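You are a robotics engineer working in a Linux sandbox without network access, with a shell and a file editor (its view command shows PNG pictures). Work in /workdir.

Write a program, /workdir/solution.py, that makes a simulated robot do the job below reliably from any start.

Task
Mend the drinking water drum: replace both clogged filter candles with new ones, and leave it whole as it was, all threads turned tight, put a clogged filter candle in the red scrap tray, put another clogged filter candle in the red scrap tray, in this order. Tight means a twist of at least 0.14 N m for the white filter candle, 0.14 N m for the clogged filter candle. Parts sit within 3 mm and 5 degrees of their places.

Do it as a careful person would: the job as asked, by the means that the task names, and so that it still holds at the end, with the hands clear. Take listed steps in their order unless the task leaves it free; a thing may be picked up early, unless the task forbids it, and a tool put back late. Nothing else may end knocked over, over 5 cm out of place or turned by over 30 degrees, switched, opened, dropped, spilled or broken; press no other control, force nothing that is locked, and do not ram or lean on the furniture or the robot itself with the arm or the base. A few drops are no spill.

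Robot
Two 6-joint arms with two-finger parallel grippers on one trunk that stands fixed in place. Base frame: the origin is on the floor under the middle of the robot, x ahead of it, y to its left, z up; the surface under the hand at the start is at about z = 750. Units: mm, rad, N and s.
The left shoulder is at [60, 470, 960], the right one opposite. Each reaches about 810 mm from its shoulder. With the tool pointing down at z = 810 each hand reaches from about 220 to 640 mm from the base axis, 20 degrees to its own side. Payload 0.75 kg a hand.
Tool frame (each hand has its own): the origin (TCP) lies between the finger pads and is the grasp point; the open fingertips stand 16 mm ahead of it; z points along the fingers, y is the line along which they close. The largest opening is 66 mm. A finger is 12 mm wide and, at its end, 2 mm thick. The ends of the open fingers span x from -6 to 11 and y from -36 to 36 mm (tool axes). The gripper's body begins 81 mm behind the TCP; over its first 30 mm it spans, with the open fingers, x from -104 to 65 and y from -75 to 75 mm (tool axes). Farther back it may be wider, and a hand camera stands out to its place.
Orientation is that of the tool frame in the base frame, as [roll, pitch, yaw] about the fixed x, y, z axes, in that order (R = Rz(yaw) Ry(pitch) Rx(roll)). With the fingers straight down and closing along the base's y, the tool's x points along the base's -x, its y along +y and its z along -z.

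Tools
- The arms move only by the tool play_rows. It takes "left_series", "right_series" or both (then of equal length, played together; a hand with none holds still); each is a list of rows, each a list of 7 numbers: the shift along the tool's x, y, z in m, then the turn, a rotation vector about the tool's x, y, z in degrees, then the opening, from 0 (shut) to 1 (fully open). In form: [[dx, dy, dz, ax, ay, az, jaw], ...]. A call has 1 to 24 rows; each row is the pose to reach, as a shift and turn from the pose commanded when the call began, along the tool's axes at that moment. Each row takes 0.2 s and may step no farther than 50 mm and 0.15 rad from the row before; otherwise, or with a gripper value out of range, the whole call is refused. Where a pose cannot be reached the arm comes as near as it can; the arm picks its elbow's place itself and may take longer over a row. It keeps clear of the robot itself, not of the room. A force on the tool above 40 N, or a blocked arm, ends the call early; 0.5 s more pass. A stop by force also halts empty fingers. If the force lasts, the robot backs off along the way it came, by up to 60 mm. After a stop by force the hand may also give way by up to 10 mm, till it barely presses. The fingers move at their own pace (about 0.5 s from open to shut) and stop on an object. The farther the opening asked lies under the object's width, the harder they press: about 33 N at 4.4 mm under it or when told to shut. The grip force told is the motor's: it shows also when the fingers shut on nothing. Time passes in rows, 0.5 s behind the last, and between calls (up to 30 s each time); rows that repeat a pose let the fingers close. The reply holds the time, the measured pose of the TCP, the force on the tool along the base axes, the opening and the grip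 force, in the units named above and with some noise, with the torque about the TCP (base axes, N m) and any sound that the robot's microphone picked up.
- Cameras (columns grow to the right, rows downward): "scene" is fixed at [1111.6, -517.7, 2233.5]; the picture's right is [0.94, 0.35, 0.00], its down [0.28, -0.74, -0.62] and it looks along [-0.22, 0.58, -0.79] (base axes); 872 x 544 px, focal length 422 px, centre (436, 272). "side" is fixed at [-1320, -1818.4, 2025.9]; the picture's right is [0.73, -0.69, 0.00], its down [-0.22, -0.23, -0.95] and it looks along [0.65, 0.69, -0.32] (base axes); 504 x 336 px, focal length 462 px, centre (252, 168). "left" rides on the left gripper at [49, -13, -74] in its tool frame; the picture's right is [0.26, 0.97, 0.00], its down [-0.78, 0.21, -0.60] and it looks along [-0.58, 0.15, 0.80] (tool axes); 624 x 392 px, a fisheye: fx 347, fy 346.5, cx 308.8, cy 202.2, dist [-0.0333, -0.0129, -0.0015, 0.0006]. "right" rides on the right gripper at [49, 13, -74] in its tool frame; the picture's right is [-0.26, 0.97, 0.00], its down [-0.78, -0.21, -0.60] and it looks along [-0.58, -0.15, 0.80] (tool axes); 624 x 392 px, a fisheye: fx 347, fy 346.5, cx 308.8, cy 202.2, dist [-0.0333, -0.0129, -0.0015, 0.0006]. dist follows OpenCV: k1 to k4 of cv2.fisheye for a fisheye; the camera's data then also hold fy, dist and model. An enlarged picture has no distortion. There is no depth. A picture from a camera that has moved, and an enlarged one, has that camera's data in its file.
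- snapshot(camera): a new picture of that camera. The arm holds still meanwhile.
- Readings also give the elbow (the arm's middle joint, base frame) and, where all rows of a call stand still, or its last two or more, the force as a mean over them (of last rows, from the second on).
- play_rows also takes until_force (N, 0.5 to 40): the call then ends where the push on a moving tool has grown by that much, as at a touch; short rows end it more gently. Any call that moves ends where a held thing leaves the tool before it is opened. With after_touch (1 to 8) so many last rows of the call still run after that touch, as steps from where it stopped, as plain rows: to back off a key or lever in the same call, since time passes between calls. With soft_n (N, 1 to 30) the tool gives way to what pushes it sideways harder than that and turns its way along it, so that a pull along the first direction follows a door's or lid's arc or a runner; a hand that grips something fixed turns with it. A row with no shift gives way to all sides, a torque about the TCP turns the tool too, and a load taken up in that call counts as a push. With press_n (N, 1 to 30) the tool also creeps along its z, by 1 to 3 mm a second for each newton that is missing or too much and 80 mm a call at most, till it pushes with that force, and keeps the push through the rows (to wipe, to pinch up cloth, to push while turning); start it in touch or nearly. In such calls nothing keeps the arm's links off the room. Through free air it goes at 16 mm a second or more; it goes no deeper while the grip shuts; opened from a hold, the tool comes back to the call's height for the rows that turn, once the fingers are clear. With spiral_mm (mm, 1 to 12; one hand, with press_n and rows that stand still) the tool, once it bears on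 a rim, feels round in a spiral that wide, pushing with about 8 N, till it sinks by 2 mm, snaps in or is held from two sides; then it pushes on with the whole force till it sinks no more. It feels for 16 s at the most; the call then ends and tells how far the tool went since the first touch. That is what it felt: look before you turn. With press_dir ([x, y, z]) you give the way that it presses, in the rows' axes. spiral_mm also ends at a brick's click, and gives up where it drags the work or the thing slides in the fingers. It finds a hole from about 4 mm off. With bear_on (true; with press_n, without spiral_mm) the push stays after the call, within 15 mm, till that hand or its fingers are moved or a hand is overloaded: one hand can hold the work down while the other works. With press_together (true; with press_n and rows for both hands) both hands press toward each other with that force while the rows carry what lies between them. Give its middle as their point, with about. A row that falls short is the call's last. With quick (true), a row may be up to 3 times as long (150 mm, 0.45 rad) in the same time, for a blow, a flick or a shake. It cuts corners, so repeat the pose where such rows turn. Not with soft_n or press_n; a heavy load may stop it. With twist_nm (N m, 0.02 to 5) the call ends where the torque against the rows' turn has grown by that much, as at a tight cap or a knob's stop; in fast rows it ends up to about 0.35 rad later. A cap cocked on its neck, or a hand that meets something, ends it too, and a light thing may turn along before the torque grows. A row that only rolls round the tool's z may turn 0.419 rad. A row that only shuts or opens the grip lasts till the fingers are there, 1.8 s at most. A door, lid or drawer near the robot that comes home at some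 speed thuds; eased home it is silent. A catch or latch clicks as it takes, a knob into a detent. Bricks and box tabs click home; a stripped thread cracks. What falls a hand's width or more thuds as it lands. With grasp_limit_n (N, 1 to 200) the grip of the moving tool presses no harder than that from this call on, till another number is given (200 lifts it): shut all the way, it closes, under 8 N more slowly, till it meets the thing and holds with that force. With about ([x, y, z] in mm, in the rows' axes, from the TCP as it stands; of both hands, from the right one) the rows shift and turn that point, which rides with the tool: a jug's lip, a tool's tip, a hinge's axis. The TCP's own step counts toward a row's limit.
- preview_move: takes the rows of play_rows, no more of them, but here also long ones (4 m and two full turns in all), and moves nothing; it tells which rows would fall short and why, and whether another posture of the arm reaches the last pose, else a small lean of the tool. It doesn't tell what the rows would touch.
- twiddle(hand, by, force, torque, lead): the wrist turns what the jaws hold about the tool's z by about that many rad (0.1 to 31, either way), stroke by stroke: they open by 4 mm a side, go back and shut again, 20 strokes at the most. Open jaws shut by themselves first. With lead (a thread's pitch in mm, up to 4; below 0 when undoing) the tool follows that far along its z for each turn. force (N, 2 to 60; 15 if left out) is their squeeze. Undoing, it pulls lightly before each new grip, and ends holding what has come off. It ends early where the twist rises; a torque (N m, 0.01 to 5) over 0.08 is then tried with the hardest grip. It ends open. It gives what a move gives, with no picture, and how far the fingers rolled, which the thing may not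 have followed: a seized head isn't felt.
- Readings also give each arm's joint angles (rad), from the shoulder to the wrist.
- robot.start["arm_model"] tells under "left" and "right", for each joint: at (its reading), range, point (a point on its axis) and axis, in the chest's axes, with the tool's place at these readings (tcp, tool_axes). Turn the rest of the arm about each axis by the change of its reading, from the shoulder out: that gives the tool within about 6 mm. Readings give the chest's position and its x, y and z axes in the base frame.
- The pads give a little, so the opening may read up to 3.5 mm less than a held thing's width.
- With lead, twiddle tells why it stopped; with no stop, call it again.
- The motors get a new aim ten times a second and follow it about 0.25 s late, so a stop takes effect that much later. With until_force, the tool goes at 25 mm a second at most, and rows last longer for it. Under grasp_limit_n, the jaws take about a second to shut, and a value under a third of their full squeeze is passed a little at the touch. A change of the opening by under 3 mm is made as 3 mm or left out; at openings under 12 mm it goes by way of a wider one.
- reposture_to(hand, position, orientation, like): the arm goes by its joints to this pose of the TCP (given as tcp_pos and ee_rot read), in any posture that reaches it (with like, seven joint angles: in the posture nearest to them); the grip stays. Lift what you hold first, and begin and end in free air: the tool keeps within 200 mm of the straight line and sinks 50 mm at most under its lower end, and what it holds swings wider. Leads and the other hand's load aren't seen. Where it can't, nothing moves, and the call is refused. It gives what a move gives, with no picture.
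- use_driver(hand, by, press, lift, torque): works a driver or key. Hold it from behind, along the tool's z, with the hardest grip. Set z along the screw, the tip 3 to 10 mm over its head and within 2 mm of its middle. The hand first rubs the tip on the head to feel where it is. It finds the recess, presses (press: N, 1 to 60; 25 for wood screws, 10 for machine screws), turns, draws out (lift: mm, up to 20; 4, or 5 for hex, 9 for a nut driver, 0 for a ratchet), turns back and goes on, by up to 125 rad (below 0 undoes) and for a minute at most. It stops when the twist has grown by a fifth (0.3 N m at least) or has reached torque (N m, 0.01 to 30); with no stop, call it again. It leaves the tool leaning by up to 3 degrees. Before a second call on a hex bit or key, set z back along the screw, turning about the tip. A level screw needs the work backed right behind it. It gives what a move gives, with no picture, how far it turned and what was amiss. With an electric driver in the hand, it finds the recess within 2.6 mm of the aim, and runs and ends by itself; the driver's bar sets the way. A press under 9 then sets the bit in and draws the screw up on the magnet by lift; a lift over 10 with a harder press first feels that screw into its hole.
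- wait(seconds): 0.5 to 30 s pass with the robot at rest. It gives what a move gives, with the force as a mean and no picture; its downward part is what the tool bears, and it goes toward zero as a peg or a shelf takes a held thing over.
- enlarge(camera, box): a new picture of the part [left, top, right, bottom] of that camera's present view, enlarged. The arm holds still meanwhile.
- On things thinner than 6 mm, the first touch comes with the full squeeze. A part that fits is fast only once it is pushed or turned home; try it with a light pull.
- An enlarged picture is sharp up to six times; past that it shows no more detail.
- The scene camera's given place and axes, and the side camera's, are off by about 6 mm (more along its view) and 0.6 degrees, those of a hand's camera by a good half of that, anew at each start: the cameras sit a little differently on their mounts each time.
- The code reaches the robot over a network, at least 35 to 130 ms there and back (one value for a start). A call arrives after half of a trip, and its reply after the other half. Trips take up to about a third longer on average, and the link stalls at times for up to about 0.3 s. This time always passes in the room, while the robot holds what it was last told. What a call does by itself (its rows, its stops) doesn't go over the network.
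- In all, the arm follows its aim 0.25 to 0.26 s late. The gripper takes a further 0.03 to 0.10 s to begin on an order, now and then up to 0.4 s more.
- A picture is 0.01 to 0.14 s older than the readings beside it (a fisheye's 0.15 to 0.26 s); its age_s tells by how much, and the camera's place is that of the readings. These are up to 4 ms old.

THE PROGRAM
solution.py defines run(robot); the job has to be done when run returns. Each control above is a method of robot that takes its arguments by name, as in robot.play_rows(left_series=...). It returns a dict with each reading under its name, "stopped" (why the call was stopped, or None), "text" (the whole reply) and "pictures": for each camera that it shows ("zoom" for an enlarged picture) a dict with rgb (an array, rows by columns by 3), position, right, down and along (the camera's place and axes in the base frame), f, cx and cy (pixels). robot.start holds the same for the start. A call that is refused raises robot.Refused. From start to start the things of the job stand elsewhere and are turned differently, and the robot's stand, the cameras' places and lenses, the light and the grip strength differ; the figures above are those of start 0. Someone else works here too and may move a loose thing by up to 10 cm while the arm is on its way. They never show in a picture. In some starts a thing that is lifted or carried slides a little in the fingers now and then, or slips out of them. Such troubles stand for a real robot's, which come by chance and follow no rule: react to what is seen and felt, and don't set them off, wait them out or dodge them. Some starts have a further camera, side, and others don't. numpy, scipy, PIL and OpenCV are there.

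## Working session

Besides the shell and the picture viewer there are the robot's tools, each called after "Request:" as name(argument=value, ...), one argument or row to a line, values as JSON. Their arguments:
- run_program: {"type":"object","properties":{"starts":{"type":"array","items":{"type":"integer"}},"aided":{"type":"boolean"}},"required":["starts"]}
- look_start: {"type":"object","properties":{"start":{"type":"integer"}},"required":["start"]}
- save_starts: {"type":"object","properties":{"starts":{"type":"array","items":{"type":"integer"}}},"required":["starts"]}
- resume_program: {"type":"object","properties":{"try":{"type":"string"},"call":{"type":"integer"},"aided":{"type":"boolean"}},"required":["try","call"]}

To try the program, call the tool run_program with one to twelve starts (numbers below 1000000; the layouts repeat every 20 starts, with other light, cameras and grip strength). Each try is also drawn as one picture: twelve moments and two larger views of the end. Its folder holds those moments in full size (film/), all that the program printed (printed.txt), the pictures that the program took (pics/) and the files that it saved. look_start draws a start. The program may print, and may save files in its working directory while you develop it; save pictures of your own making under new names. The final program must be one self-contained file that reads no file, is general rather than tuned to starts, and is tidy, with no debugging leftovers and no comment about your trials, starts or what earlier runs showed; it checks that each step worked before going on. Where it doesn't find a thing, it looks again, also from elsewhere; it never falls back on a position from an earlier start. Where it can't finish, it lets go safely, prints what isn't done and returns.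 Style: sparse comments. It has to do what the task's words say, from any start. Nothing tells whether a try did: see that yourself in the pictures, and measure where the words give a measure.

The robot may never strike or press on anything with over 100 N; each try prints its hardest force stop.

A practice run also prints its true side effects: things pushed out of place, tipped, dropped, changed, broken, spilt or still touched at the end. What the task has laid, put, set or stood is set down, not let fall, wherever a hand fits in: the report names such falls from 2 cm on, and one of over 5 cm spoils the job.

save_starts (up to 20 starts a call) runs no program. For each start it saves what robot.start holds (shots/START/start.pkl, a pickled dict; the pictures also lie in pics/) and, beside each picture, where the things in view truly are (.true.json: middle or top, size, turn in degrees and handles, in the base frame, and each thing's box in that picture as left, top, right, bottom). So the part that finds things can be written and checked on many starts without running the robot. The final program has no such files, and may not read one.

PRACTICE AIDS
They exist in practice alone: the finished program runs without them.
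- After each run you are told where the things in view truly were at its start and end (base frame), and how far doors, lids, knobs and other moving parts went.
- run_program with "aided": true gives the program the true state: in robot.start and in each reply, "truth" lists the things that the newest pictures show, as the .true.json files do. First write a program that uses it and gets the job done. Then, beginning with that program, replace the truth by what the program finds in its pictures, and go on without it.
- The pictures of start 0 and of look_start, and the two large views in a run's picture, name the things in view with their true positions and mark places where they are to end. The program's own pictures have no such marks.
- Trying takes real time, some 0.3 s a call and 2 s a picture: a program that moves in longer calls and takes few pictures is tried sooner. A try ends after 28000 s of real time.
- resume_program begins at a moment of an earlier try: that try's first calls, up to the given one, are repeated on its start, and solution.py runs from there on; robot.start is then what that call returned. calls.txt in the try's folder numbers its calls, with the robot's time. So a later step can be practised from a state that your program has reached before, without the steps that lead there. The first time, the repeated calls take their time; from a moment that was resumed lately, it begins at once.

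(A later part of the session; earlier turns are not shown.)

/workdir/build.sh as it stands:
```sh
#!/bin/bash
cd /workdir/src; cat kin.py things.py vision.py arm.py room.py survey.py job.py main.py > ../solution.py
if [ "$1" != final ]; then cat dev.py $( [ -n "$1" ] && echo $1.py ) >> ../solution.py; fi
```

```bash
cd /workdir/w; (TAG=a python fake.py 0 319=flat,-10,40,-43 > f0.out 2>&1 &); TAG=a timeout 400 python fake.py 10 135=flat,12,44,195 > f10.out 2>&1; sleep 15; tail -n 5 f0.out f10.out; grep -A48 "FAKE flat" fake_0a.txt | cut -c1-150 | grep -v SNAP;  grep -A48 "FAKE flat" fake_10a.txt | cut -c1-150| grep -v SNAP
```

```text
==> f0.out <==
Trouble: the clogged candle slipped out of the left hand.
Done.
0 t 856 calls 543 {'new0': [0, 0], 'new1': [1, 0]} {'lid': [0.0, -0.0, 210.0], 'clogged0': [4.0, -43.0, 25.0], 'clogged1': [4.0, 43.0, 25.0]}

==> f10.out <==
Trouble: the clogged candle slipped out of the left hand.
Done.
10 t 880 calls 564 {'new0': [0, 0], 'new1': [1, 0]} {'lid': [-0.0, 0.0, 210.0], 'clogged0': [4.0, 43.0, 25.0], 'clogged1': [-4.0, -43.0, 25.0]}
FAKE flat clogged1
#319 t526.2 turn.roll l 24 [430.0, 299.9, 896.0] q [0.43 0.28 1.76 0.   1.1  0.89] F [0, 0, 0] tw 0.0 w 0 
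#320 t527.2 turn.roll l 2 [430.0, 299.9, 896.0] q [0.43 0.28 1.76 0.   1.1  1.18] F [0, 0, 0] tw 0.0 w 0 
     turn True undone 27.73
#321 t528.8 take_out.move l 5 [430.0, 299.9, 916.0] q [0.43 0.25 1.73 0.   1.16 1.18] F [0, 0, 0] tw 0.0 w 0 
!! TROUBLE the clogged candle slipped out of the left hand ['take_out', 'move', 'follow', 'play', 'ended', 'check_loads']
#322 t529.8 release.press l 2 [430.0, 299.9, 916.0] q [0.43 0.25 1.73 0.   1.16 1.18] F [0, 0, 0] tw 0.0 w 0 
#323 t530.8 release.grip l 2 [430.0, 299.9, 916.0] q [0.43 0.25 1.73 0.   1.16 1.18] F [0, 0, 0] tw 0.0 w 57.42 
#324 t533.0 release.move l 8 [430.0, 299.9, 986.0] q [0.43 0.18 1.59 0.   1.38 1.18] F [0, 0, 0] tw 0.0 w 57.42 
== take_out [1] try 1 t533.0
== lay_aside ['clogged1'] try 0 t533.0
     plan [ 0.43  0.27  1.35  0.    1.77 -0.25] [ 413.  306. 1025.] [-0.22  0.1  -0.97]
#325 t537.2 look_at.go l 18 [413.0, 306.5, 1025.0] q [ 0.43  0.27  1.35  0.    1.77 -0.25] F [0, 0, 0] tw 0.0 w 57.42 
     find clogged1 0.73/80 [392.4 242.6 806.5] tilt 90.0
     track clogged1 0.73/80 [392.4 242.6 806.5] tilt 90.0 moved [0. 0. 0.] 
     track drum 0.78/298 [430. 250. 838.] tilt 0.0 yaw 90.0 moved [0. 0. 0.] 
     gauge [12.4 21. ]
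#327 t541.0 park.go l 16 [341.6, 382.9, 1276.7] q [ 0.3  -0.45  1.4   0.    1.5   0.  ] F [0, 0, 0] tw 0.0 w 57.42 
     plan [ 0.4   0.39  1.45  0.22  1.53 -1.84] [416. 266. 965.] [-0.29 -0.11 -0.95]
#328 t542.0 fish_out.grip l 2 [341.6, 382.9, 1276.7] q [ 0.3  -0.45  1.4   0.    1.5   0.  ] F [0, 0, 0] tw 0.0 w 57.42 
#329 t547.4 fish_out.go l 24 [428.3, 272.9, 962.3] q [ 0.39  0.35  1.45  0.2   1.53 -1.75] F [0, 0, 0] tw 0.0 w 57.42 
#330 t548.8 fish_out.go l 4 [425.9, 269.7, 945.2] q [ 0.4   0.39  1.45  0.22  1.53 -1.84] F [0, 0, 0] tw 0.0 w 57.42 
#331 t550.8 fish_out.move l 7 [425.6, 269.8, 877.4] q [ 0.4   0.47  1.56  0.22  1.35 -1.88] F [0, 0, 0] tw 0.0 w 57.42 
     track clogged1 0.76/137 [392.4 242.6 806.5] tilt 90.0 moved [0. 0. 0.] 
#333 t552.2 close_on.move l 4 [425.6, 269.8, 847.4] q [ 0.4   0.52  1.59  0.23  1.27 -1.9 ] F [0, 0, 0] tw 0.0 w 57.42 
     track clogged1 0.76/154 [392.4 242.6 806.5] tilt 90.0 moved [0. 0. 0.] 
#335 t553.8 close_on.move l 5 [415.8, 265.9, 815.1] q [ 0.42  0.56  1.65  0.24  1.17 -1.91] F [0, 0, 0] tw 0.0 w 57.42 
#336 t554.8 close_on.grip l 2 [415.8, 265.9, 815.1] q [ 0.42  0.56  1.65  0.24  1.17 -1.91] F [0, 0, 0] tw 0.0 w 45 
#337 t559.4 fish_out.move l 20 [415.7, 265.7, 965.1] q [ 0.42  0.35  1.44  0.22  1.57 -1.82] F [0, 0, 0] tw 0.0 w 45 
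     track clogged1 0.75/134 [392.3 242.4 956.6] tilt 90.0 moved [0. 0. 0.] 
     track clogged1 0.75/134 [392.3 242.4 956.6] tilt 90.0 moved [0. 0. 0.] 
     plan [ 0.98  0.82  0.93  0.25  1.23 -1.17] [357. -26. 860.] [-0.1  -0.27 -0.96]
#340 t561.6 lay.go l 8 [402.9, 271.3, 1065.8] q [ 0.42  0.1   1.44  0.22  1.57 -1.82] F [0, 0, 0] tw 0.0 w 45 
#341 t565.2 lay.go l 15 [350.0, -44.5, 877.6] q [ 0.98  0.82  0.93  0.25  1.23 -1.17] F [0, 0, 0] tw 0.0 w 45 
     track clogged1 0.75/134 [332.  -72.1 869. ] tilt 90.0 moved [-0.  0.  0.] 
#343 t567.0 lower.move l 6 [350.0, -44.5, 806.6] q [ 0.98  0.9   1.01  0.27  1.07 -1.22] F [0, 0, 0] tw 0.0 w 45 
#344 t568.8 lower.move l 6 [350.0, -44.5, 788.6] q [ 0.98  0.93  1.02  0.27  1.03 -1.23] F [0, 0, 0] tw 0.0 w 45 
#345 t569.8 release.press l 2 [350.0, -44.5, 788.6] q [ 0.98  0.93  1.02  0.27  1.03 -1.23] F [0, 0, 0] tw 0.0 w 45 
#346 t570.8 release.grip l 2 [350.0, -44.5, 788.6] q [ 0.98  0.93  1.02  0.27  1.03 -1.23] F [0, 0, 0] tw 0.0 w 51.480000000000004 
#347 t571.8 release.grip l 2 [350.0, -44.5, 788.6] q [ 0.98  0.93  1.02  0.27  1.03 -1.23] F [0, 0, 0] tw 0.0 w 51.480000000000004 
#348 t572.8 release.grip l 2 [350.0, -44.5, 788.6] q [ 0.98  0.93  1.02  0.27  1.03 -1.23] F [0, 0, 0] tw 0.0 w 66.0 
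#349 t575.0 release.move l 8 [356.8, -25.7, 855.7] q [ 0.95  0.79  1.06  0.26  1.14 -1.23] F [0, 0, 0] tw 0.0 w 66.0 
FAKE flat clogged0
#135 t247.0 take_out.move l 10 [484.2, 136.1, 1039.8] q [0.67 0.53 0.89 0.   1.52 1.18] F [0, 0, 0] tw 0.0 w 0 
!! TROUBLE the clogged candle slipped out of the left hand ['take_out', 'move', 'follow', 'play', 'ended', 'check_loads']
#136 t248.0 release.press l 2 [484.2, 136.1, 1039.5] q [0.67 0.53 0.89 0.   1.52 1.18] F [0, 0, 0] tw 0.0 w 0 
#137 t249.0 release.grip l 2 [484.2, 136.1, 1039.5] q [0.67 0.53 0.89 0.   1.52 1.18] F [0, 0, 0] tw 0.0 w 57.42 
#138 t251.2 release.move l 8 [473.1, 144.8, 1107.5] q [0.67 0.57 0.59 0.   1.78 1.18] F [0, 0, 0] tw 0.0 w 57.42 
== take_out [0] try 1 t251.2
== lay_aside ['clogged0'] try 0 t251.2
     plan [ 0.66  0.39  1.19  0.    1.56 -0.26] [ 429.  181. 1013.] [ 0. -0. -1.]
#139 t255.4 look_at.go l 18 [429.0, 180.2, 1013.1] q [ 0.67  0.39  1.19  0.    1.56 -0.26] F [0, 0, 0] tw 0.0 w 57.42 
     find clogged0 0.73/83 [458.  181.4 806.5] tilt 90.0
     track clogged0 0.73/83 [458.  181.4 806.5] tilt 90.0 moved [0. 0. 0.] 
     track drum 0.78/321 [501.1 172.8 838. ] tilt 0.0 yaw 90.0 moved [0. 0. 0.] 
     gauge [26.8 21. ]
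#141 t259.4 park.go l 17 [341.3, 382.8, 1276.8] q [ 0.3  -0.45  1.4   0.    1.5   0.  ] F [0, 0, 0] tw 0.0 w 57.42 
     plan [0.64 0.86 0.62 0.02 1.92 2.47] [463. 167. 965.] [-0.22  0.14 -0.97]
#142 t260.4 fish_out.grip l 2 [341.3, 382.8, 1276.8] q [ 0.3  -0.45  1.4   0.    1.5   0.  ] F [0, 0, 0] tw 0.0 w 57.42 
#143 t265.8 fish_out.go l 24 [477.3, 182.5, 998.3] q [0.6  0.71 0.71 0.02 1.87 2.18] F [0, 0, 0] tw 0.0 w 57.42 
#144 t267.8 fish_out.go l 7 [470.9, 162.2, 945.5] q [0.64 0.86 0.62 0.02 1.92 2.47] F [0, 0, 0] tw 0.0 w 57.42 
#145 t269.8 fish_out.move l 7 [470.8, 162.0, 878.0] q [0.64 0.87 0.83 0.02 1.7  2.46] F [0, 0, 0] tw 0.0 w 57.42 
     track clogged0 0.75/125 [458.  181.4 806.5] tilt 90.0 moved [0. 0. 0.] 
#147 t271.2 close_on.move l 4 [470.8, 162.0, 848.0] q [0.64 0.89 0.88 0.02 1.63 2.46] F [0, 0, 0] tw 0.0 w 57.42 
     track clogged0 0.76/164 [458.  181.4 806.5] tilt 90.0 moved [0. 0. 0.] 
#149 t272.8 close_on.move l 5 [463.7, 167.2, 815.2] q [0.64 0.89 0.99 0.02 1.51 2.46] F [0, 0, 0] tw 0.0 w 57.42 
#150 t273.8 close_on.grip l 2 [463.7, 167.2, 815.2] q [0.64 0.89 0.99 0.02 1.51 2.46] F [0, 0, 0] tw 0.0 w 45 
#151 t278.4 fish_out.move l 20 [463.7, 167.2, 964.7] q [0.64 0.81 0.65 0.02 1.94 2.47] F [0, 0, 0] tw 0.0 w 45 
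     track clogged0 0.76/167 [458.  181.4 956. ] tilt 90.0 moved [0. 0. 0.] 
     track clogged0 0.76/167 [458.  181.4 956. ] tilt 90.0 moved [0. 0. 0.] 
     plan [ 0.92  0.88  0.82  0.04  1.12 -1.05] [423. -18. 859.] [ 0.16 -0.27 -0.95]
#154 t280.6 lay.go l 8 [450.2, 177.2, 1089.4] q [0.64 0.56 0.65 0.02 1.94 2.47] F [0, 0, 0] tw 0.0 w 45 
#155 t286.0 lay.go l 24 [453.1, 79.4, 1014.9] q [0.77 0.65 0.76 0.03 1.59 0.78] F [0, 0, 0] tw 0.0 w 45 
#156 t291.4 lay.go l 24 [424.8, -18.5, 937.2] q [ 0.92  0.75  0.87  0.04  1.21 -1.02] F [0, 0, 0] tw 0.0 w 45 
#157 t292.6 lay.go l 3 [424.5, -19.6, 936.3] q [ 0.92  0.75  0.87  0.04  1.2  -1.05] F [0, 0, 0] tw 0.0 w 45 
#158 t294.4 lay.go l 6 [434.5, -36.6, 877.5] q [ 0.92  0.88  0.82  0.04  1.12 -1.05] F [0, 0, 0] tw 0.0 w 45 
     track clogged0 0.76/167 [431.3 -51.7 869. ] tilt 90.0 moved [0. 0. 0.] 
#160 t296.2 lower.move l 6 [434.6, -36.6, 806.5] q [ 0.92  0.96  0.91  0.04  0.95 -1.06] F [0, 0, 0] tw 0.0 w 45 
#161 t298.0 lower.move l 6 [434.6, -36.6, 788.5] q [ 0.92  0.99  0.91  0.04  0.92 -1.06] F [0, 0, 0] tw 0.0 w 45 
#162 t299.0 release.press l 2 [434.6, -36.6, 788.5] q [ 0.92  0.99  0.91  0.04  0.92 -1.06] F [0, 0, 0] tw 0.0 w 45 
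#163 t300.0 release.grip l 2 [434.6, -36.6, 788.5] q [ 0.92  0.99  0.91  0.04  0.92 -1.06] F [0, 0, 0] tw 0.0 w 51.480000000000004 
#164 t301.0 release.grip l 2 [434.6, -36.6, 788.5] q [ 0.92  0.99  0.91  0.04  0.92 -1.06] F [0, 0, 0] tw 0.0 w 51.480000000000004 
#165 t302.0 release.grip l 2 [434.6, -36.6, 788.5] q [ 0.92  0.99  0.91  0.04  0.92 -1.06] F [0, 0, 0] tw 0.0 w 66.0 
#166 t304.2 release.move l 8 [422.7, -17.8, 854.9] q [ 0.92  0.8   1.05  0.04  0.97 -1.06] F [0, 0, 0] tw 0.0 w 66.0 
```

```bash
cd /workdir; ./build.sh m12; tail -n 32 solution.py
```

```text
        say('END t',DEV['t'],'real',round(time.time()-t0),'cpu',round(time.process_time()))
        if 'DEVLOG' not in os.environ: pickle.dump((robot.start,LOG,EVENTS),open('log.pkl','wb'))
_lay_aside=Job.lay_aside
_rng={}; DEV['most']=14
def _drop(s,candle,n):
    rng=_rng.setdefault('r',np.random.default_rng(int(abs(s.robot.start['left_tcp_pos'][0])*100)))
    arm=s.left; q,poses=s.way_in(0,inv(arm.hold),(155,52),np.linspace(-1,2.6,10)); s.go(arm,q)
    if n==0: T=shifted(poses[0],rng.uniform(3,15)*heading(rng.uniform(0,6.28)))
    else:
        for _ in range(200):
            a=bearing(s.drum.T[:3,0])+rng.choice([-1,1])*rng.uniform(0.5,1.5)
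            tip=apply(s.drum.T@s.drum.seat(0),127*Z)+135*Z+rng.uniform(-12,12,3)*[1,1,0]
            Rm=rot(np.cross(Z,heading(a))*rng.uniform(.25,.5))@(poses[1]@arm.hold)[:3,:3]
            T=backed(pose(tip,Rm),127)@inv(arm.hold)
            if arm.chain.stretch(T)>8 and arm.line(T,25): break
        else: T=poses[0]
    arm.move(T,step=15,within=4); say('   DROP',n)
    arm.grip(0.87); arm.width=0; s.check_loads()
def lay_aside(s,candle):
    n=DEV.get('drops',0)
    if n<3:
        s.fetch(s.left,candle)
        if s.left.hold[2,2]<0.96: s.fetch(s.right,candle); s.fetch(s.left,candle)
        DEV['drops']=n+1; s.failures=0; _drop(s,candle,n)
    _lay_aside(s,candle)
    s.see(s.right,candle); s.find_drum(); s.clear(); raise RuntimeError('test over')
Job.lay_aside=lay_aside
def _again(s,step,*a):
    for k in range(3):
        if _attempt0(s,step,*a): return True
    return False
_attempt0=Job.attempt; Job.attempt=_again
```

Request:
run_program(
  starts=[60,61,62,65,66,67,70,71,72,75,78,79],
  aided=true,
)

```text
start 60: the program ran to its end; ended at 659 s after 312 calls; force stops 0; side effects: wf old1 was dropped, not set down; picture: runs/024_start60/film.png
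truly, at the start (base frame, mm): drum lid middle [430.0, 250.0, 930.0], turned -90.0 degrees; white filter candle middle [335.0, -195.0, 826.0], turned -90.0 degrees; white filter candle middle [335.0, -285.0, 826.0], turned -90.0 degrees; scrap top [473.0, -235.0, 763.0], turned -90.0 degrees; filter drum middle [430.0, 250.0, 838.0], turned -90.0 degrees; red scrap tray middle [473.0, -235.0, 786.0], turned -90.0 degrees; filter board middle [565.0, 50.0, 762.0], turned -90.0 degrees
truly, at the end (base frame, mm): drum lid middle [607.0, 432.0, 780.0], turned -90.0 degrees; white filter candle middle [335.0, -195.0, 826.0], turned -90.0 degrees; white filter candle middle [335.0, -285.0, 826.0], turned -90.0 degrees; clogged filter candle middle [431.0, 311.0, 849.0], turned -92.0 degrees; clogged filter candle middle [409.0, 62.0, 784.0], turned -32.0 degrees; scrap top [473.0, -235.0, 763.0], turned -90.0 degrees
Trouble: the clogged candle slipped out of the left hand.
Trouble: the clogged candle slipped out of the left hand.
Trouble: the clogged candle slipped out of the left hand.
", line 1776, in logged
    try: step(*a)
         ~~~~^^^^
  File "solution.py", line 1815, in lay_aside
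    s.see(s.right,candle); s.find_drum(); s.clear(); raise RuntimeError('test over')
                                                     ^^^^^^^^^^^^^^^^^^^^^^^^^^^^^^^
RuntimeError: test over

start 61: the program ran to its end; ended at 962 s after 422 calls; force stops 0; side effects: none; picture: runs/024_start61/film.png
truly, at the start (base frame, mm): drum lid middle [430.0, 150.0, 930.0], turned -90.0 degrees; white filter candle middle [335.0, -295.0, 826.0], turned -90.0 degrees; white filter candle middle [335.0, -385.0, 826.0], turned -90.0 degrees; scrap top [473.0, -335.0, 763.0], turned -90.0 degrees; filter drum middle [430.0, 150.0, 838.0], turned -90.0 degrees; red scrap tray middle [473.0, -335.0, 786.0], turned -90.0 degrees; filter board middle [565.0, -50.0, 762.0], turned -90.0 degrees
truly, at the end (base frame, mm): drum lid middle [603.0, 330.0, 780.0], turned -90.0 degrees; white filter candle middle [335.0, -295.0, 826.0], turned -90.0 degrees; white filter candle middle [335.0, -385.0, 826.0], turned -90.0 degrees; clogged filter candle middle [429.0, 204.0, 849.0], turned -90.0 degrees; clogged filter candle middle [332.0, -99.0, 783.0], turned 165.0 degrees; scrap top [473.0, -335.0, 763.0], turned -90.0 degrees; filter drum middle [429.0, 154.0, 838.0], turned -90.0 degrees; filter board middle [565.0, -50.0, 762.0], turned -90.0 degrees; red scrap tray middle [473.0, -335.0, 786.0], turned -90.0 degrees; filter leaflet middle [746.0, -56.0, 892.0], turned -90.0 degrees
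Trouble: the clogged candle slipped out of the left hand.
Trouble: the left hand has no proper grip.
Trouble: the left hand has no free way.
Trouble: the left hand has no free way.
Trouble: the left hand has no free way.
Trouble: the left hand has no free way.
Trouble: the left hand has no free way.
Trouble: the clogged candle slipped out of the left hand.
Trouble: the clogged candle slipped out of the left hand.
Trouble: the left hand has no proper grip.
Trouble: the left hand has no proper grip.
Trouble: the left hand has no proper grip.
Trouble: the left hand has no free way.
Trouble: the left hand has no free way.
e 1670, in attempt
    step(*arguments)
    ~~~~^^^^^^^^^^^^
  File "solution.py", line 1779, in logged
    if DEV['troubles']>DEV.get('most',9): raise RuntimeError('too many troubles')
                                          ^^^^^^^^^^^^^^^^^^^^^^^^^^^^^^^^^^^^^^^
RuntimeError: too many troubles

start 62: the program ran to its end; ended at 1118 s after 492 calls; force stops 2, the hardest at 42 N; side effects: wf old1 is still touched; picture: runs/024_start62/film.png
truly, at the start (base frame, mm): drum lid middle [530.0, 250.0, 930.0], turned -90.0 degrees; white filter candle middle [435.0, -195.0, 826.0], turned -90.0 degrees; white filter candle middle [435.0, -285.0, 826.0], turned -90.0 degrees; scrap top [573.0, -235.0, 763.0], turned -90.0 degrees; red scrap tray middle [573.0, -235.0, 786.0], turned -90.0 degrees
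truly, at the end (base frame, mm): drum lid middle [703.0, 434.0, 780.0], turned -91.0 degrees; white filter candle middle [435.0, -195.0, 826.0], turned -90.0 degrees; white filter candle middle [435.0, -285.0, 826.0], turned -90.0 degrees; clogged filter candle middle [502.0, 295.0, 849.0], turned -88.0 degrees; clogged filter candle middle [541.0, 264.0, 806.0], turned -59.0 degrees; scrap top [573.0, -235.0, 763.0], turned -90.0 degrees; filter drum middle [504.0, 245.0, 838.0], turned -88.0 degrees; filter board middle [665.0, 50.0, 762.0], turned -90.0 degrees; filter leaflet middle [846.0, 44.0, 892.0], turned -90.0 degrees
Trouble: the clogged candle slipped out of the left hand.
Trouble: the left hand has no proper grip.
Trouble: the left arm was stopped.
Trouble: neither hand can take the clogged candle.
Trouble: neither hand can take the clogged candle.
Trouble: neither hand can take the clogged candle.
Trouble: the left arm was stopped.
Trouble: the clogged candle slipped out of the left hand.
Trouble: the clogged candle slipped out of the left hand.
Trouble: the clogged candle cannot be found.
Trouble: the left hand has no proper grip.
Trouble: the left hand has no proper grip.
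Trouble: the left hand has no proper grip.
Trouble: the left hand has no proper grip.
e 1670, in attempt
    step(*arguments)
    ~~~~^^^^^^^^^^^^
  File "solution.py", line 1779, in logged
    if DEV['troubles']>DEV.get('most',9): raise RuntimeError('too many troubles')
                                          ^^^^^^^^^^^^^^^^^^^^^^^^^^^^^^^^^^^^^^^
RuntimeError: too many troubles

start 65: the program ran to its end; ended at 994 s after 459 calls; force stops 2, the hardest at 43 N; side effects: wf drum was pushed out of place; picture: runs/024_start65/film.png
truly, at the start (base frame, mm): drum lid middle [480.0, 350.0, 930.0], turned -90.0 degrees; white filter candle middle [385.0, -95.0, 826.0], turned -90.0 degrees; white filter candle middle [385.0, -185.0, 826.0], turned -90.0 degrees; scrap top [523.0, -135.0, 763.0], turned -90.0 degrees; red scrap tray middle [523.0, -135.0, 786.0], turned -90.0 degrees; filter drum middle [480.0, 350.0, 838.0], turned -90.0 degrees
truly, at the end (base frame, mm): drum lid middle [653.0, 531.0, 780.0], turned -90.0 degrees; white filter candle middle [385.0, -95.0, 826.0], turned -90.0 degrees; white filter candle middle [385.0, -185.0, 826.0], turned -90.0 degrees; clogged filter candle middle [404.0, 390.0, 849.0], turned -83.0 degrees; clogged filter candle middle [401.0, 103.0, 783.0], turned 147.0 degrees; scrap top [523.0, -135.0, 763.0], turned -90.0 degrees
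Trouble: the clogged candle slipped out of the left hand.
Trouble: the clogged candle slipped out of the left hand.
Trouble: the clogged candle slipped out of the left hand.
Trouble: the left hand has no proper grip.
Trouble: the left arm was stopped.
Trouble: the left hand has no proper grip.
Trouble: the left hand has no proper grip.
Trouble: the left hand has no proper grip.
Trouble: the clogged candle has moved.
Trouble: the left arm was stopped.
", line 1776, in logged
    try: step(*a)
         ~~~~^^^^
  File "solution.py", line 1815, in lay_aside
    s.see(s.right,candle); s.find_drum(); s.clear(); raise RuntimeError('test over')
                                                     ^^^^^^^^^^^^^^^^^^^^^^^^^^^^^^^
RuntimeError: test over

start 66: the program ran to its end; ended at 781 s after 359 calls; force stops 0; side effects: wf old1 was dropped, not set down; picture: runs/024_start66/film.png
truly, at the start (base frame, mm): drum lid middle [430.0, 200.0, 930.0], turned -90.0 degrees; white filter candle middle [335.0, -245.0, 826.0], turned -90.0 degrees; white filter candle middle [335.0, -335.0, 826.0], turned -90.0 degrees; scrap top [473.0, -285.0, 763.0], turned -90.0 degrees; red scrap tray middle [473.0, -285.0, 786.0], turned -90.0 degrees; filter drum middle [430.0, 200.0, 838.0], turned -90.0 degrees; filter board middle [565.0, 0.0, 762.0], turned -90.0 degrees
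truly, at the end (base frame, mm): drum lid middle [622.0, 363.0, 780.0], turned -90.0 degrees; white filter candle middle [335.0, -245.0, 826.0], turned -90.0 degrees; white filter candle middle [335.0, -335.0, 826.0], turned -90.0 degrees; clogged filter candle middle [423.0, 268.0, 849.0], turned -87.0 degrees; clogged filter candle middle [413.0, -21.0, 783.0], turned -28.0 degrees; scrap top [473.0, -285.0, 763.0], turned -90.0 degrees
Trouble: the clogged candle slipped out of the left hand.
Trouble: the clogged candle slipped out of the left hand.
Trouble: the clogged candle slipped out of the left hand.
Trouble: the left hand has no free way.
", line 1776, in logged
    try: step(*a)
         ~~~~^^^^
  File "solution.py", line 1815, in lay_aside
    s.see(s.right,candle); s.find_drum(); s.clear(); raise RuntimeError('test over')
                                                     ^^^^^^^^^^^^^^^^^^^^^^^^^^^^^^^
RuntimeError: test over

start 67: the program ran to its end; ended at 890 s after 417 calls; force stops 0; side effects: none; picture: runs/024_start67/film.png
truly, at the start (base frame, mm): drum lid middle [430.0, 350.0, 930.0], turned -90.0 degrees; white filter candle middle [335.0, -95.0, 826.0], turned -90.0 degrees; white filter candle middle [335.0, -185.0, 826.0], turned -90.0 degrees; scrap top [473.0, -135.0, 763.0], turned -90.0 degrees; filter drum middle [430.0, 350.0, 838.0], turned -90.0 degrees; red scrap tray middle [473.0, -135.0, 786.0], turned -90.0 degrees; filter board middle [565.0, 150.0, 762.0], turned -90.0 degrees
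truly, at the end (base frame, mm): drum lid middle [607.0, 532.0, 780.0], turned -92.0 degrees; white filter candle middle [335.0, -95.0, 826.0], turned -90.0 degrees; white filter candle middle [335.0, -185.0, 826.0], turned -90.0 degrees; clogged filter candle middle [426.0, 387.0, 849.0], turned -91.0 degrees; clogged filter candle middle [334.0, 121.0, 783.0], turned -65.0 degrees; scrap top [473.0, -135.0, 763.0], turned -90.0 degrees
Trouble: the clogged candle slipped out of the left hand.
Trouble: the clogged candle slipped out of the left hand.
Trouble: the clogged candle slipped out of the left hand.
Trouble: the left hand has no proper grip.
Trouble: the left hand has no proper grip.
Trouble: the clogged candle was not seen at its place.
", line 1776, in logged
    try: step(*a)
         ~~~~^^^^
  File "solution.py", line 1815, in lay_aside
    s.see(s.right,candle); s.find_drum(); s.clear(); raise RuntimeError('test over')
                                                     ^^^^^^^^^^^^^^^^^^^^^^^^^^^^^^^
RuntimeError: test over

start 70: the program ran to its end; ended at 1483 s after 623 calls; force stops 1, the hardest at 40 N; side effects: wf old1 on the floor; wf drum was pushed out of place; picture: runs/024_start70/film.png
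truly, at the start (base frame, mm): drum lid middle [530.0, 150.0, 930.0], turned -90.0 degrees; white filter candle middle [435.0, -295.0, 826.0], turned -90.0 degrees; white filter candle middle [435.0, -385.0, 826.0], turned -90.0 degrees; scrap top [573.0, -335.0, 763.0], turned -90.0 degrees
truly, at the end (base frame, mm): drum lid middle [703.0, 336.0, 780.0], turned -90.0 degrees; white filter candle middle [435.0, -295.0, 826.0], turned -90.0 degrees; white filter candle middle [435.0, -385.0, 826.0], turned -90.0 degrees; clogged filter candle middle [493.0, 247.0, 849.0], turned -93.0 degrees; clogged filter candle middle [439.0, 63.0, 25.0], turned 81.0 degrees; scrap top [573.0, -335.0, 763.0], turned -90.0 degrees; filter drum middle [491.0, 197.0, 838.0], turned -93.0 degrees
Trouble: the clogged candle slipped out of the left hand.
Trouble: the left hand has no proper grip.
Trouble: the left hand has no proper grip.
Trouble: the left hand has no proper grip.
Trouble: the clogged candle slipped out of the left hand.
Trouble: the clogged candle slipped out of the left hand.
Trouble: the clogged candle was not seen at its place.
Trouble: the clogged candle cannot be found.
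Trouble: the clogged candle cannot be found.
Trouble: the clogged candle cannot be found.
Trouble: the clogged candle cannot be found.
Trouble: the clogged candle cannot be found.
Trouble: the clogged candle cannot be found.
Trouble: the clogged candle cannot be found.
e 1670, in attempt
    step(*arguments)
    ~~~~^^^^^^^^^^^^
  File "solution.py", line 1779, in logged
    if DEV['troubles']>DEV.get('most',9): raise RuntimeError('too many troubles')
                                          ^^^^^^^^^^^^^^^^^^^^^^^^^^^^^^^^^^^^^^^
RuntimeError: too many troubles

start 71: the program ran to its end; ended at 1159 s after 526 calls; force stops 2, the hardest at 52 N; side effects: wf old0 is still touched; picture: runs/024_start71/film.png
truly, at the start (base frame, mm): drum lid middle [480.0, 200.0, 930.0], turned -90.0 degrees; white filter candle middle [385.0, -245.0, 826.0], turned -90.0 degrees; white filter candle middle [385.0, -335.0, 826.0], turned -90.0 degrees; scrap top [523.0, -285.0, 763.0], turned -90.0 degrees; filter drum middle [480.0, 200.0, 838.0], turned -90.0 degrees; red scrap tray middle [523.0, -285.0, 786.0], turned -90.0 degrees; filter board middle [615.0, 0.0, 762.0], turned -90.0 degrees
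truly, at the end (base frame, mm): drum lid middle [653.0, 379.0, 780.0], turned -90.0 degrees; white filter candle middle [385.0, -245.0, 826.0], turned -90.0 degrees; white filter candle middle [385.0, -335.0, 826.0], turned -90.0 degrees; clogged filter candle middle [500.0, 241.0, 849.0], turned -104.0 degrees; clogged filter candle middle [512.0, 190.0, 806.0], turned 92.0 degrees; scrap top [523.0, -285.0, 763.0], turned -90.0 degrees; filter drum middle [488.0, 192.0, 838.0], turned -104.0 degrees; filter board middle [615.0, 0.0, 762.0], turned -90.0 degrees; filter leaflet middle [796.0, -6.0, 892.0], turned -90.0 degrees
Trouble: the clogged candle slipped out of the left hand.
Trouble: the left hand has no proper grip.
Trouble: the left hand has no proper grip.
Trouble: the left hand has no proper grip.
Trouble: the left hand has no proper grip.
Trouble: the clogged candle slipped out of the left hand.
Trouble: the left hand has no proper grip.
Trouble: the left hand has no proper grip.
Trouble: the left hand has no proper grip.
Trouble: the clogged candle slipped out of the left hand.
Trouble: the left arm was stopped.
Trouble: the left arm was stopped.
Trouble: the left hand has no proper grip.
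Trouble: the left hand has no proper grip.
e 1670, in attempt
    step(*arguments)
    ~~~~^^^^^^^^^^^^
  File "solution.py", line 1779, in logged
    if DEV['troubles']>DEV.get('most',9): raise RuntimeError('too many troubles')
                                          ^^^^^^^^^^^^^^^^^^^^^^^^^^^^^^^^^^^^^^^
RuntimeError: too many troubles

start 72: the program ran to its end; ended at 1060 s after 460 calls; force stops 1, the hardest at 40 N; side effects: clogged filter candle was let fall 3 cm into its place; picture: runs/024_start72/film.png
truly, at the start (base frame, mm): drum lid middle [530.0, 300.0, 930.0], turned -90.0 degrees; white filter candle middle [435.0, -145.0, 826.0], turned -90.0 degrees; white filter candle middle [435.0, -235.0, 826.0], turned -90.0 degrees; scrap top [573.0, -185.0, 763.0], turned -90.0 degrees; filter drum middle [530.0, 300.0, 838.0], turned -90.0 degrees
truly, at the end (base frame, mm): drum lid middle [701.0, 484.0, 780.0], turned -90.0 degrees; white filter candle middle [435.0, -145.0, 826.0], turned -90.0 degrees; white filter candle middle [435.0, -235.0, 826.0], turned -90.0 degrees; clogged filter candle middle [528.0, 351.0, 849.0], turned -94.0 degrees; clogged filter candle middle [441.0, 74.0, 784.0], turned -42.0 degrees; scrap top [573.0, -185.0, 763.0], turned -90.0 degrees; filter board middle [665.0, 100.0, 762.0], turned -90.0 degrees; filter drum middle [525.0, 301.0, 838.0], turned -94.0 degrees; red scrap tray middle [573.0, -185.0, 786.0], turned -90.0 degrees; filter leaflet middle [846.0, 94.0, 892.0], turned -90.0 degrees
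Trouble: the clogged candle slipped out of the left hand.
Trouble: the left arm was stopped.
Trouble: the left hand has no proper grip.
Trouble: the left hand has no proper grip.
Trouble: the left hand has no proper grip.
Trouble: the clogged candle slipped out of the left hand.
Trouble: the left hand has no proper grip.
Trouble: the left hand has no proper grip.
Trouble: the left hand has no proper grip.
Trouble: the left hand has no proper grip.
Trouble: the left hand has no proper grip.
Trouble: the left hand has no proper grip.
Trouble: the left hand has no proper grip.
Trouble: the left hand has no proper grip.
e 1670, in attempt
    step(*arguments)
    ~~~~^^^^^^^^^^^^
  File "solution.py", line 1779, in logged
    if DEV['troubles']>DEV.get('most',9): raise RuntimeError('too many troubles')
                                          ^^^^^^^^^^^^^^^^^^^^^^^^^^^^^^^^^^^^^^^
RuntimeError: too many troubles

start 75: the program ran to its end; ended at 941 s after 426 calls; force stops 0; side effects: wf old1 is still touched; wf old1 was dropped, not set down; clogged filter candle was let fall 18 cm into its place; picture: runs/024_start75/film.png
truly, at the start (base frame, mm): drum lid middle [480.0, 150.0, 930.0], turned -90.0 degrees; white filter candle middle [385.0, -295.0, 826.0], turned -90.0 degrees; white filter candle middle [385.0, -385.0, 826.0], turned -90.0 degrees; scrap top [523.0, -335.0, 763.0], turned -90.0 degrees; red scrap tray middle [523.0, -335.0, 786.0], turned -90.0 degrees; filter board middle [615.0, -50.0, 762.0], turned -90.0 degrees; filter drum middle [480.0, 150.0, 838.0], turned -90.0 degrees
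truly, at the end (base frame, mm): drum lid middle [654.0, 335.0, 780.0], turned -90.0 degrees; white filter candle middle [385.0, -295.0, 826.0], turned -90.0 degrees; white filter candle middle [385.0, -385.0, 826.0], turned -90.0 degrees; clogged filter candle middle [471.0, 200.0, 849.0], turned -93.0 degrees; clogged filter candle middle [418.0, 159.0, 805.0], turned -154.0 degrees; scrap top [523.0, -335.0, 763.0], turned -90.0 degrees; filter drum middle [468.0, 150.0, 838.0], turned -93.0 degrees; filter board middle [615.0, -50.0, 762.0], turned -90.0 degrees; filter leaflet middle [796.0, -56.0, 892.0], turned -90.0 degrees
Trouble: the clogged candle slipped out of the left hand.
Trouble: the left hand has no proper grip.
Trouble: the left hand has no proper grip.
Trouble: the left hand has no proper grip.
Trouble: the left hand has no proper grip.
Trouble: the left hand has no free way.
Trouble: the left hand has no free way.
Trouble: the left hand has no free way.
Trouble: the clogged candle slipped out of the left hand.
Trouble: the left hand has no proper grip.
Trouble: the left hand has no proper grip.
Trouble: the left hand has no proper grip.
Trouble: the left hand has no proper grip.
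Trouble: the left hand has no proper grip.
e 1670, in attempt
    step(*arguments)
    ~~~~^^^^^^^^^^^^
  File "solution.py", line 1779, in logged
    if DEV['troubles']>DEV.get('most',9): raise RuntimeError('too many troubles')
                                          ^^^^^^^^^^^^^^^^^^^^^^^^^^^^^^^^^^^^^^^
RuntimeError: too many troubles

start 78: the program ran to its end; ended at 907 s after 398 calls; force stops 2, the hardest at 40 N; side effects: wf old1 is still touched; wf old1 was dropped, not set down; clogged filter candle was let fall 7 cm into its place; picture: runs/024_start78/film.png
truly, at the start (base frame, mm): drum lid middle [530.0, 250.0, 930.0], turned -90.0 degrees; white filter candle middle [435.0, -195.0, 826.0], turned -90.0 degrees; white filter candle middle [435.0, -285.0, 826.0], turned -90.0 degrees; scrap top [573.0, -235.0, 763.0], turned -90.0 degrees; red scrap tray middle [573.0, -235.0, 786.0], turned -90.0 degrees
truly, at the end (base frame, mm): drum lid middle [705.0, 427.0, 780.0], turned -91.0 degrees; white filter candle middle [435.0, -195.0, 826.0], turned -90.0 degrees; white filter candle middle [435.0, -285.0, 826.0], turned -90.0 degrees; clogged filter candle middle [523.0, 287.0, 849.0], turned -91.0 degrees; clogged filter candle middle [487.0, 253.0, 806.0], turned 44.0 degrees; scrap top [573.0, -235.0, 763.0], turned -90.0 degrees; filter drum middle [522.0, 237.0, 838.0], turned -91.0 degrees; filter board middle [665.0, 50.0, 762.0], turned -90.0 degrees; filter leaflet middle [846.0, 44.0, 892.0], turned -90.0 degrees
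Trouble: the clogged candle slipped out of the left hand.
Trouble: the left hand has no proper grip.
Trouble: the left hand has no proper grip.
Trouble: the left hand has no proper grip.
Trouble: the left hand has no proper grip.
Trouble: the left hand has no proper grip.
Trouble: the left hand has no proper grip.
Trouble: the left hand has no proper grip.
Trouble: the left hand has no proper grip.
Trouble: the left hand has no proper grip.
Trouble: the left hand has no proper grip.
Trouble: the left arm was stopped.
Trouble: the left arm was stopped.
Trouble: the left hand has no proper grip.
e 1670, in attempt
    step(*arguments)
    ~~~~^^^^^^^^^^^^
  File "solution.py", line 1779, in logged
    if DEV['troubles']>DEV.get('most',9): raise RuntimeError('too many troubles')
                                          ^^^^^^^^^^^^^^^^^^^^^^^^^^^^^^^^^^^^^^^
RuntimeError: too many troubles

start 79: the program ran to its end; ended at 1106 s after 494 calls; force stops 0; side effects: wf old1 was dropped, not set down; picture: runs/024_start79/film.png
truly, at the start (base frame, mm): drum lid middle [530.0, 350.0, 930.0], turned -90.0 degrees; white filter candle middle [435.0, -95.0, 826.0], turned -90.0 degrees; white filter candle middle [435.0, -185.0, 826.0], turned -90.0 degrees; scrap top [573.0, -135.0, 763.0], turned -90.0 degrees; filter drum middle [530.0, 350.0, 838.0], turned -90.0 degrees; red scrap tray middle [573.0, -135.0, 786.0], turned -90.0 degrees
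truly, at the end (base frame, mm): drum lid middle [703.0, 529.0, 780.0], turned -91.0 degrees; white filter candle middle [435.0, -95.0, 826.0], turned -90.0 degrees; white filter candle middle [435.0, -185.0, 826.0], turned -90.0 degrees; clogged filter candle middle [526.0, 407.0, 849.0], turned -92.0 degrees; clogged filter candle middle [429.0, 112.0, 783.0], turned -54.0 degrees; scrap top [573.0, -135.0, 763.0], turned -90.0 degrees
Trouble: the clogged candle slipped out of the left hand.
Trouble: the left hand has no proper grip.
Trouble: the left hand has no proper grip.
Trouble: the clogged candle slipped out of the left hand.
Trouble: the clogged candle slipped out of the left hand.
Trouble: the left hand has no proper grip.
Trouble: the left hand has no proper grip.
Trouble: the left hand has no proper grip.
Trouble: the left hand has no proper grip.
Trouble: the left hand has no proper grip.
Trouble: the left hand has no proper grip.
", line 1776, in logged
    try: step(*a)
         ~~~~^^^^
  File "solution.py", line 1815, in lay_aside
    s.see(s.right,candle); s.find_drum(); s.clear(); raise RuntimeError('test over')
                                                     ^^^^^^^^^^^^^^^^^^^^^^^^^^^^^^^
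RuntimeError: test over
```

```bash
cd /workdir && ls && cat build.sh && wc -l src/*.py
```

```text
build.sh
old
pics
runs
shots
solution.py
src
start0
w
#!/bin/bash
cd /workdir/src; cat kin.py things.py vision.py arm.py room.py survey.py job.py main.py > ../solution.py
if [ "$1" != final ]; then cat dev.py $( [ -n "$1" ] && echo $1.py ) >> ../solution.py; fi
  233 src/arm.py
   81 src/dev.py
  584 src/job.py
  140 src/kin.py
   17 src/m10.py
   14 src/m11.py
   30 src/m12.py
  104 src/m7.py
   21 src/m8.py
   12 src/m9.py
   21 src/main.py
  125 src/room.py
  171 src/survey.py
  253 src/things.py
  183 src/vision.py
 1989 total
```

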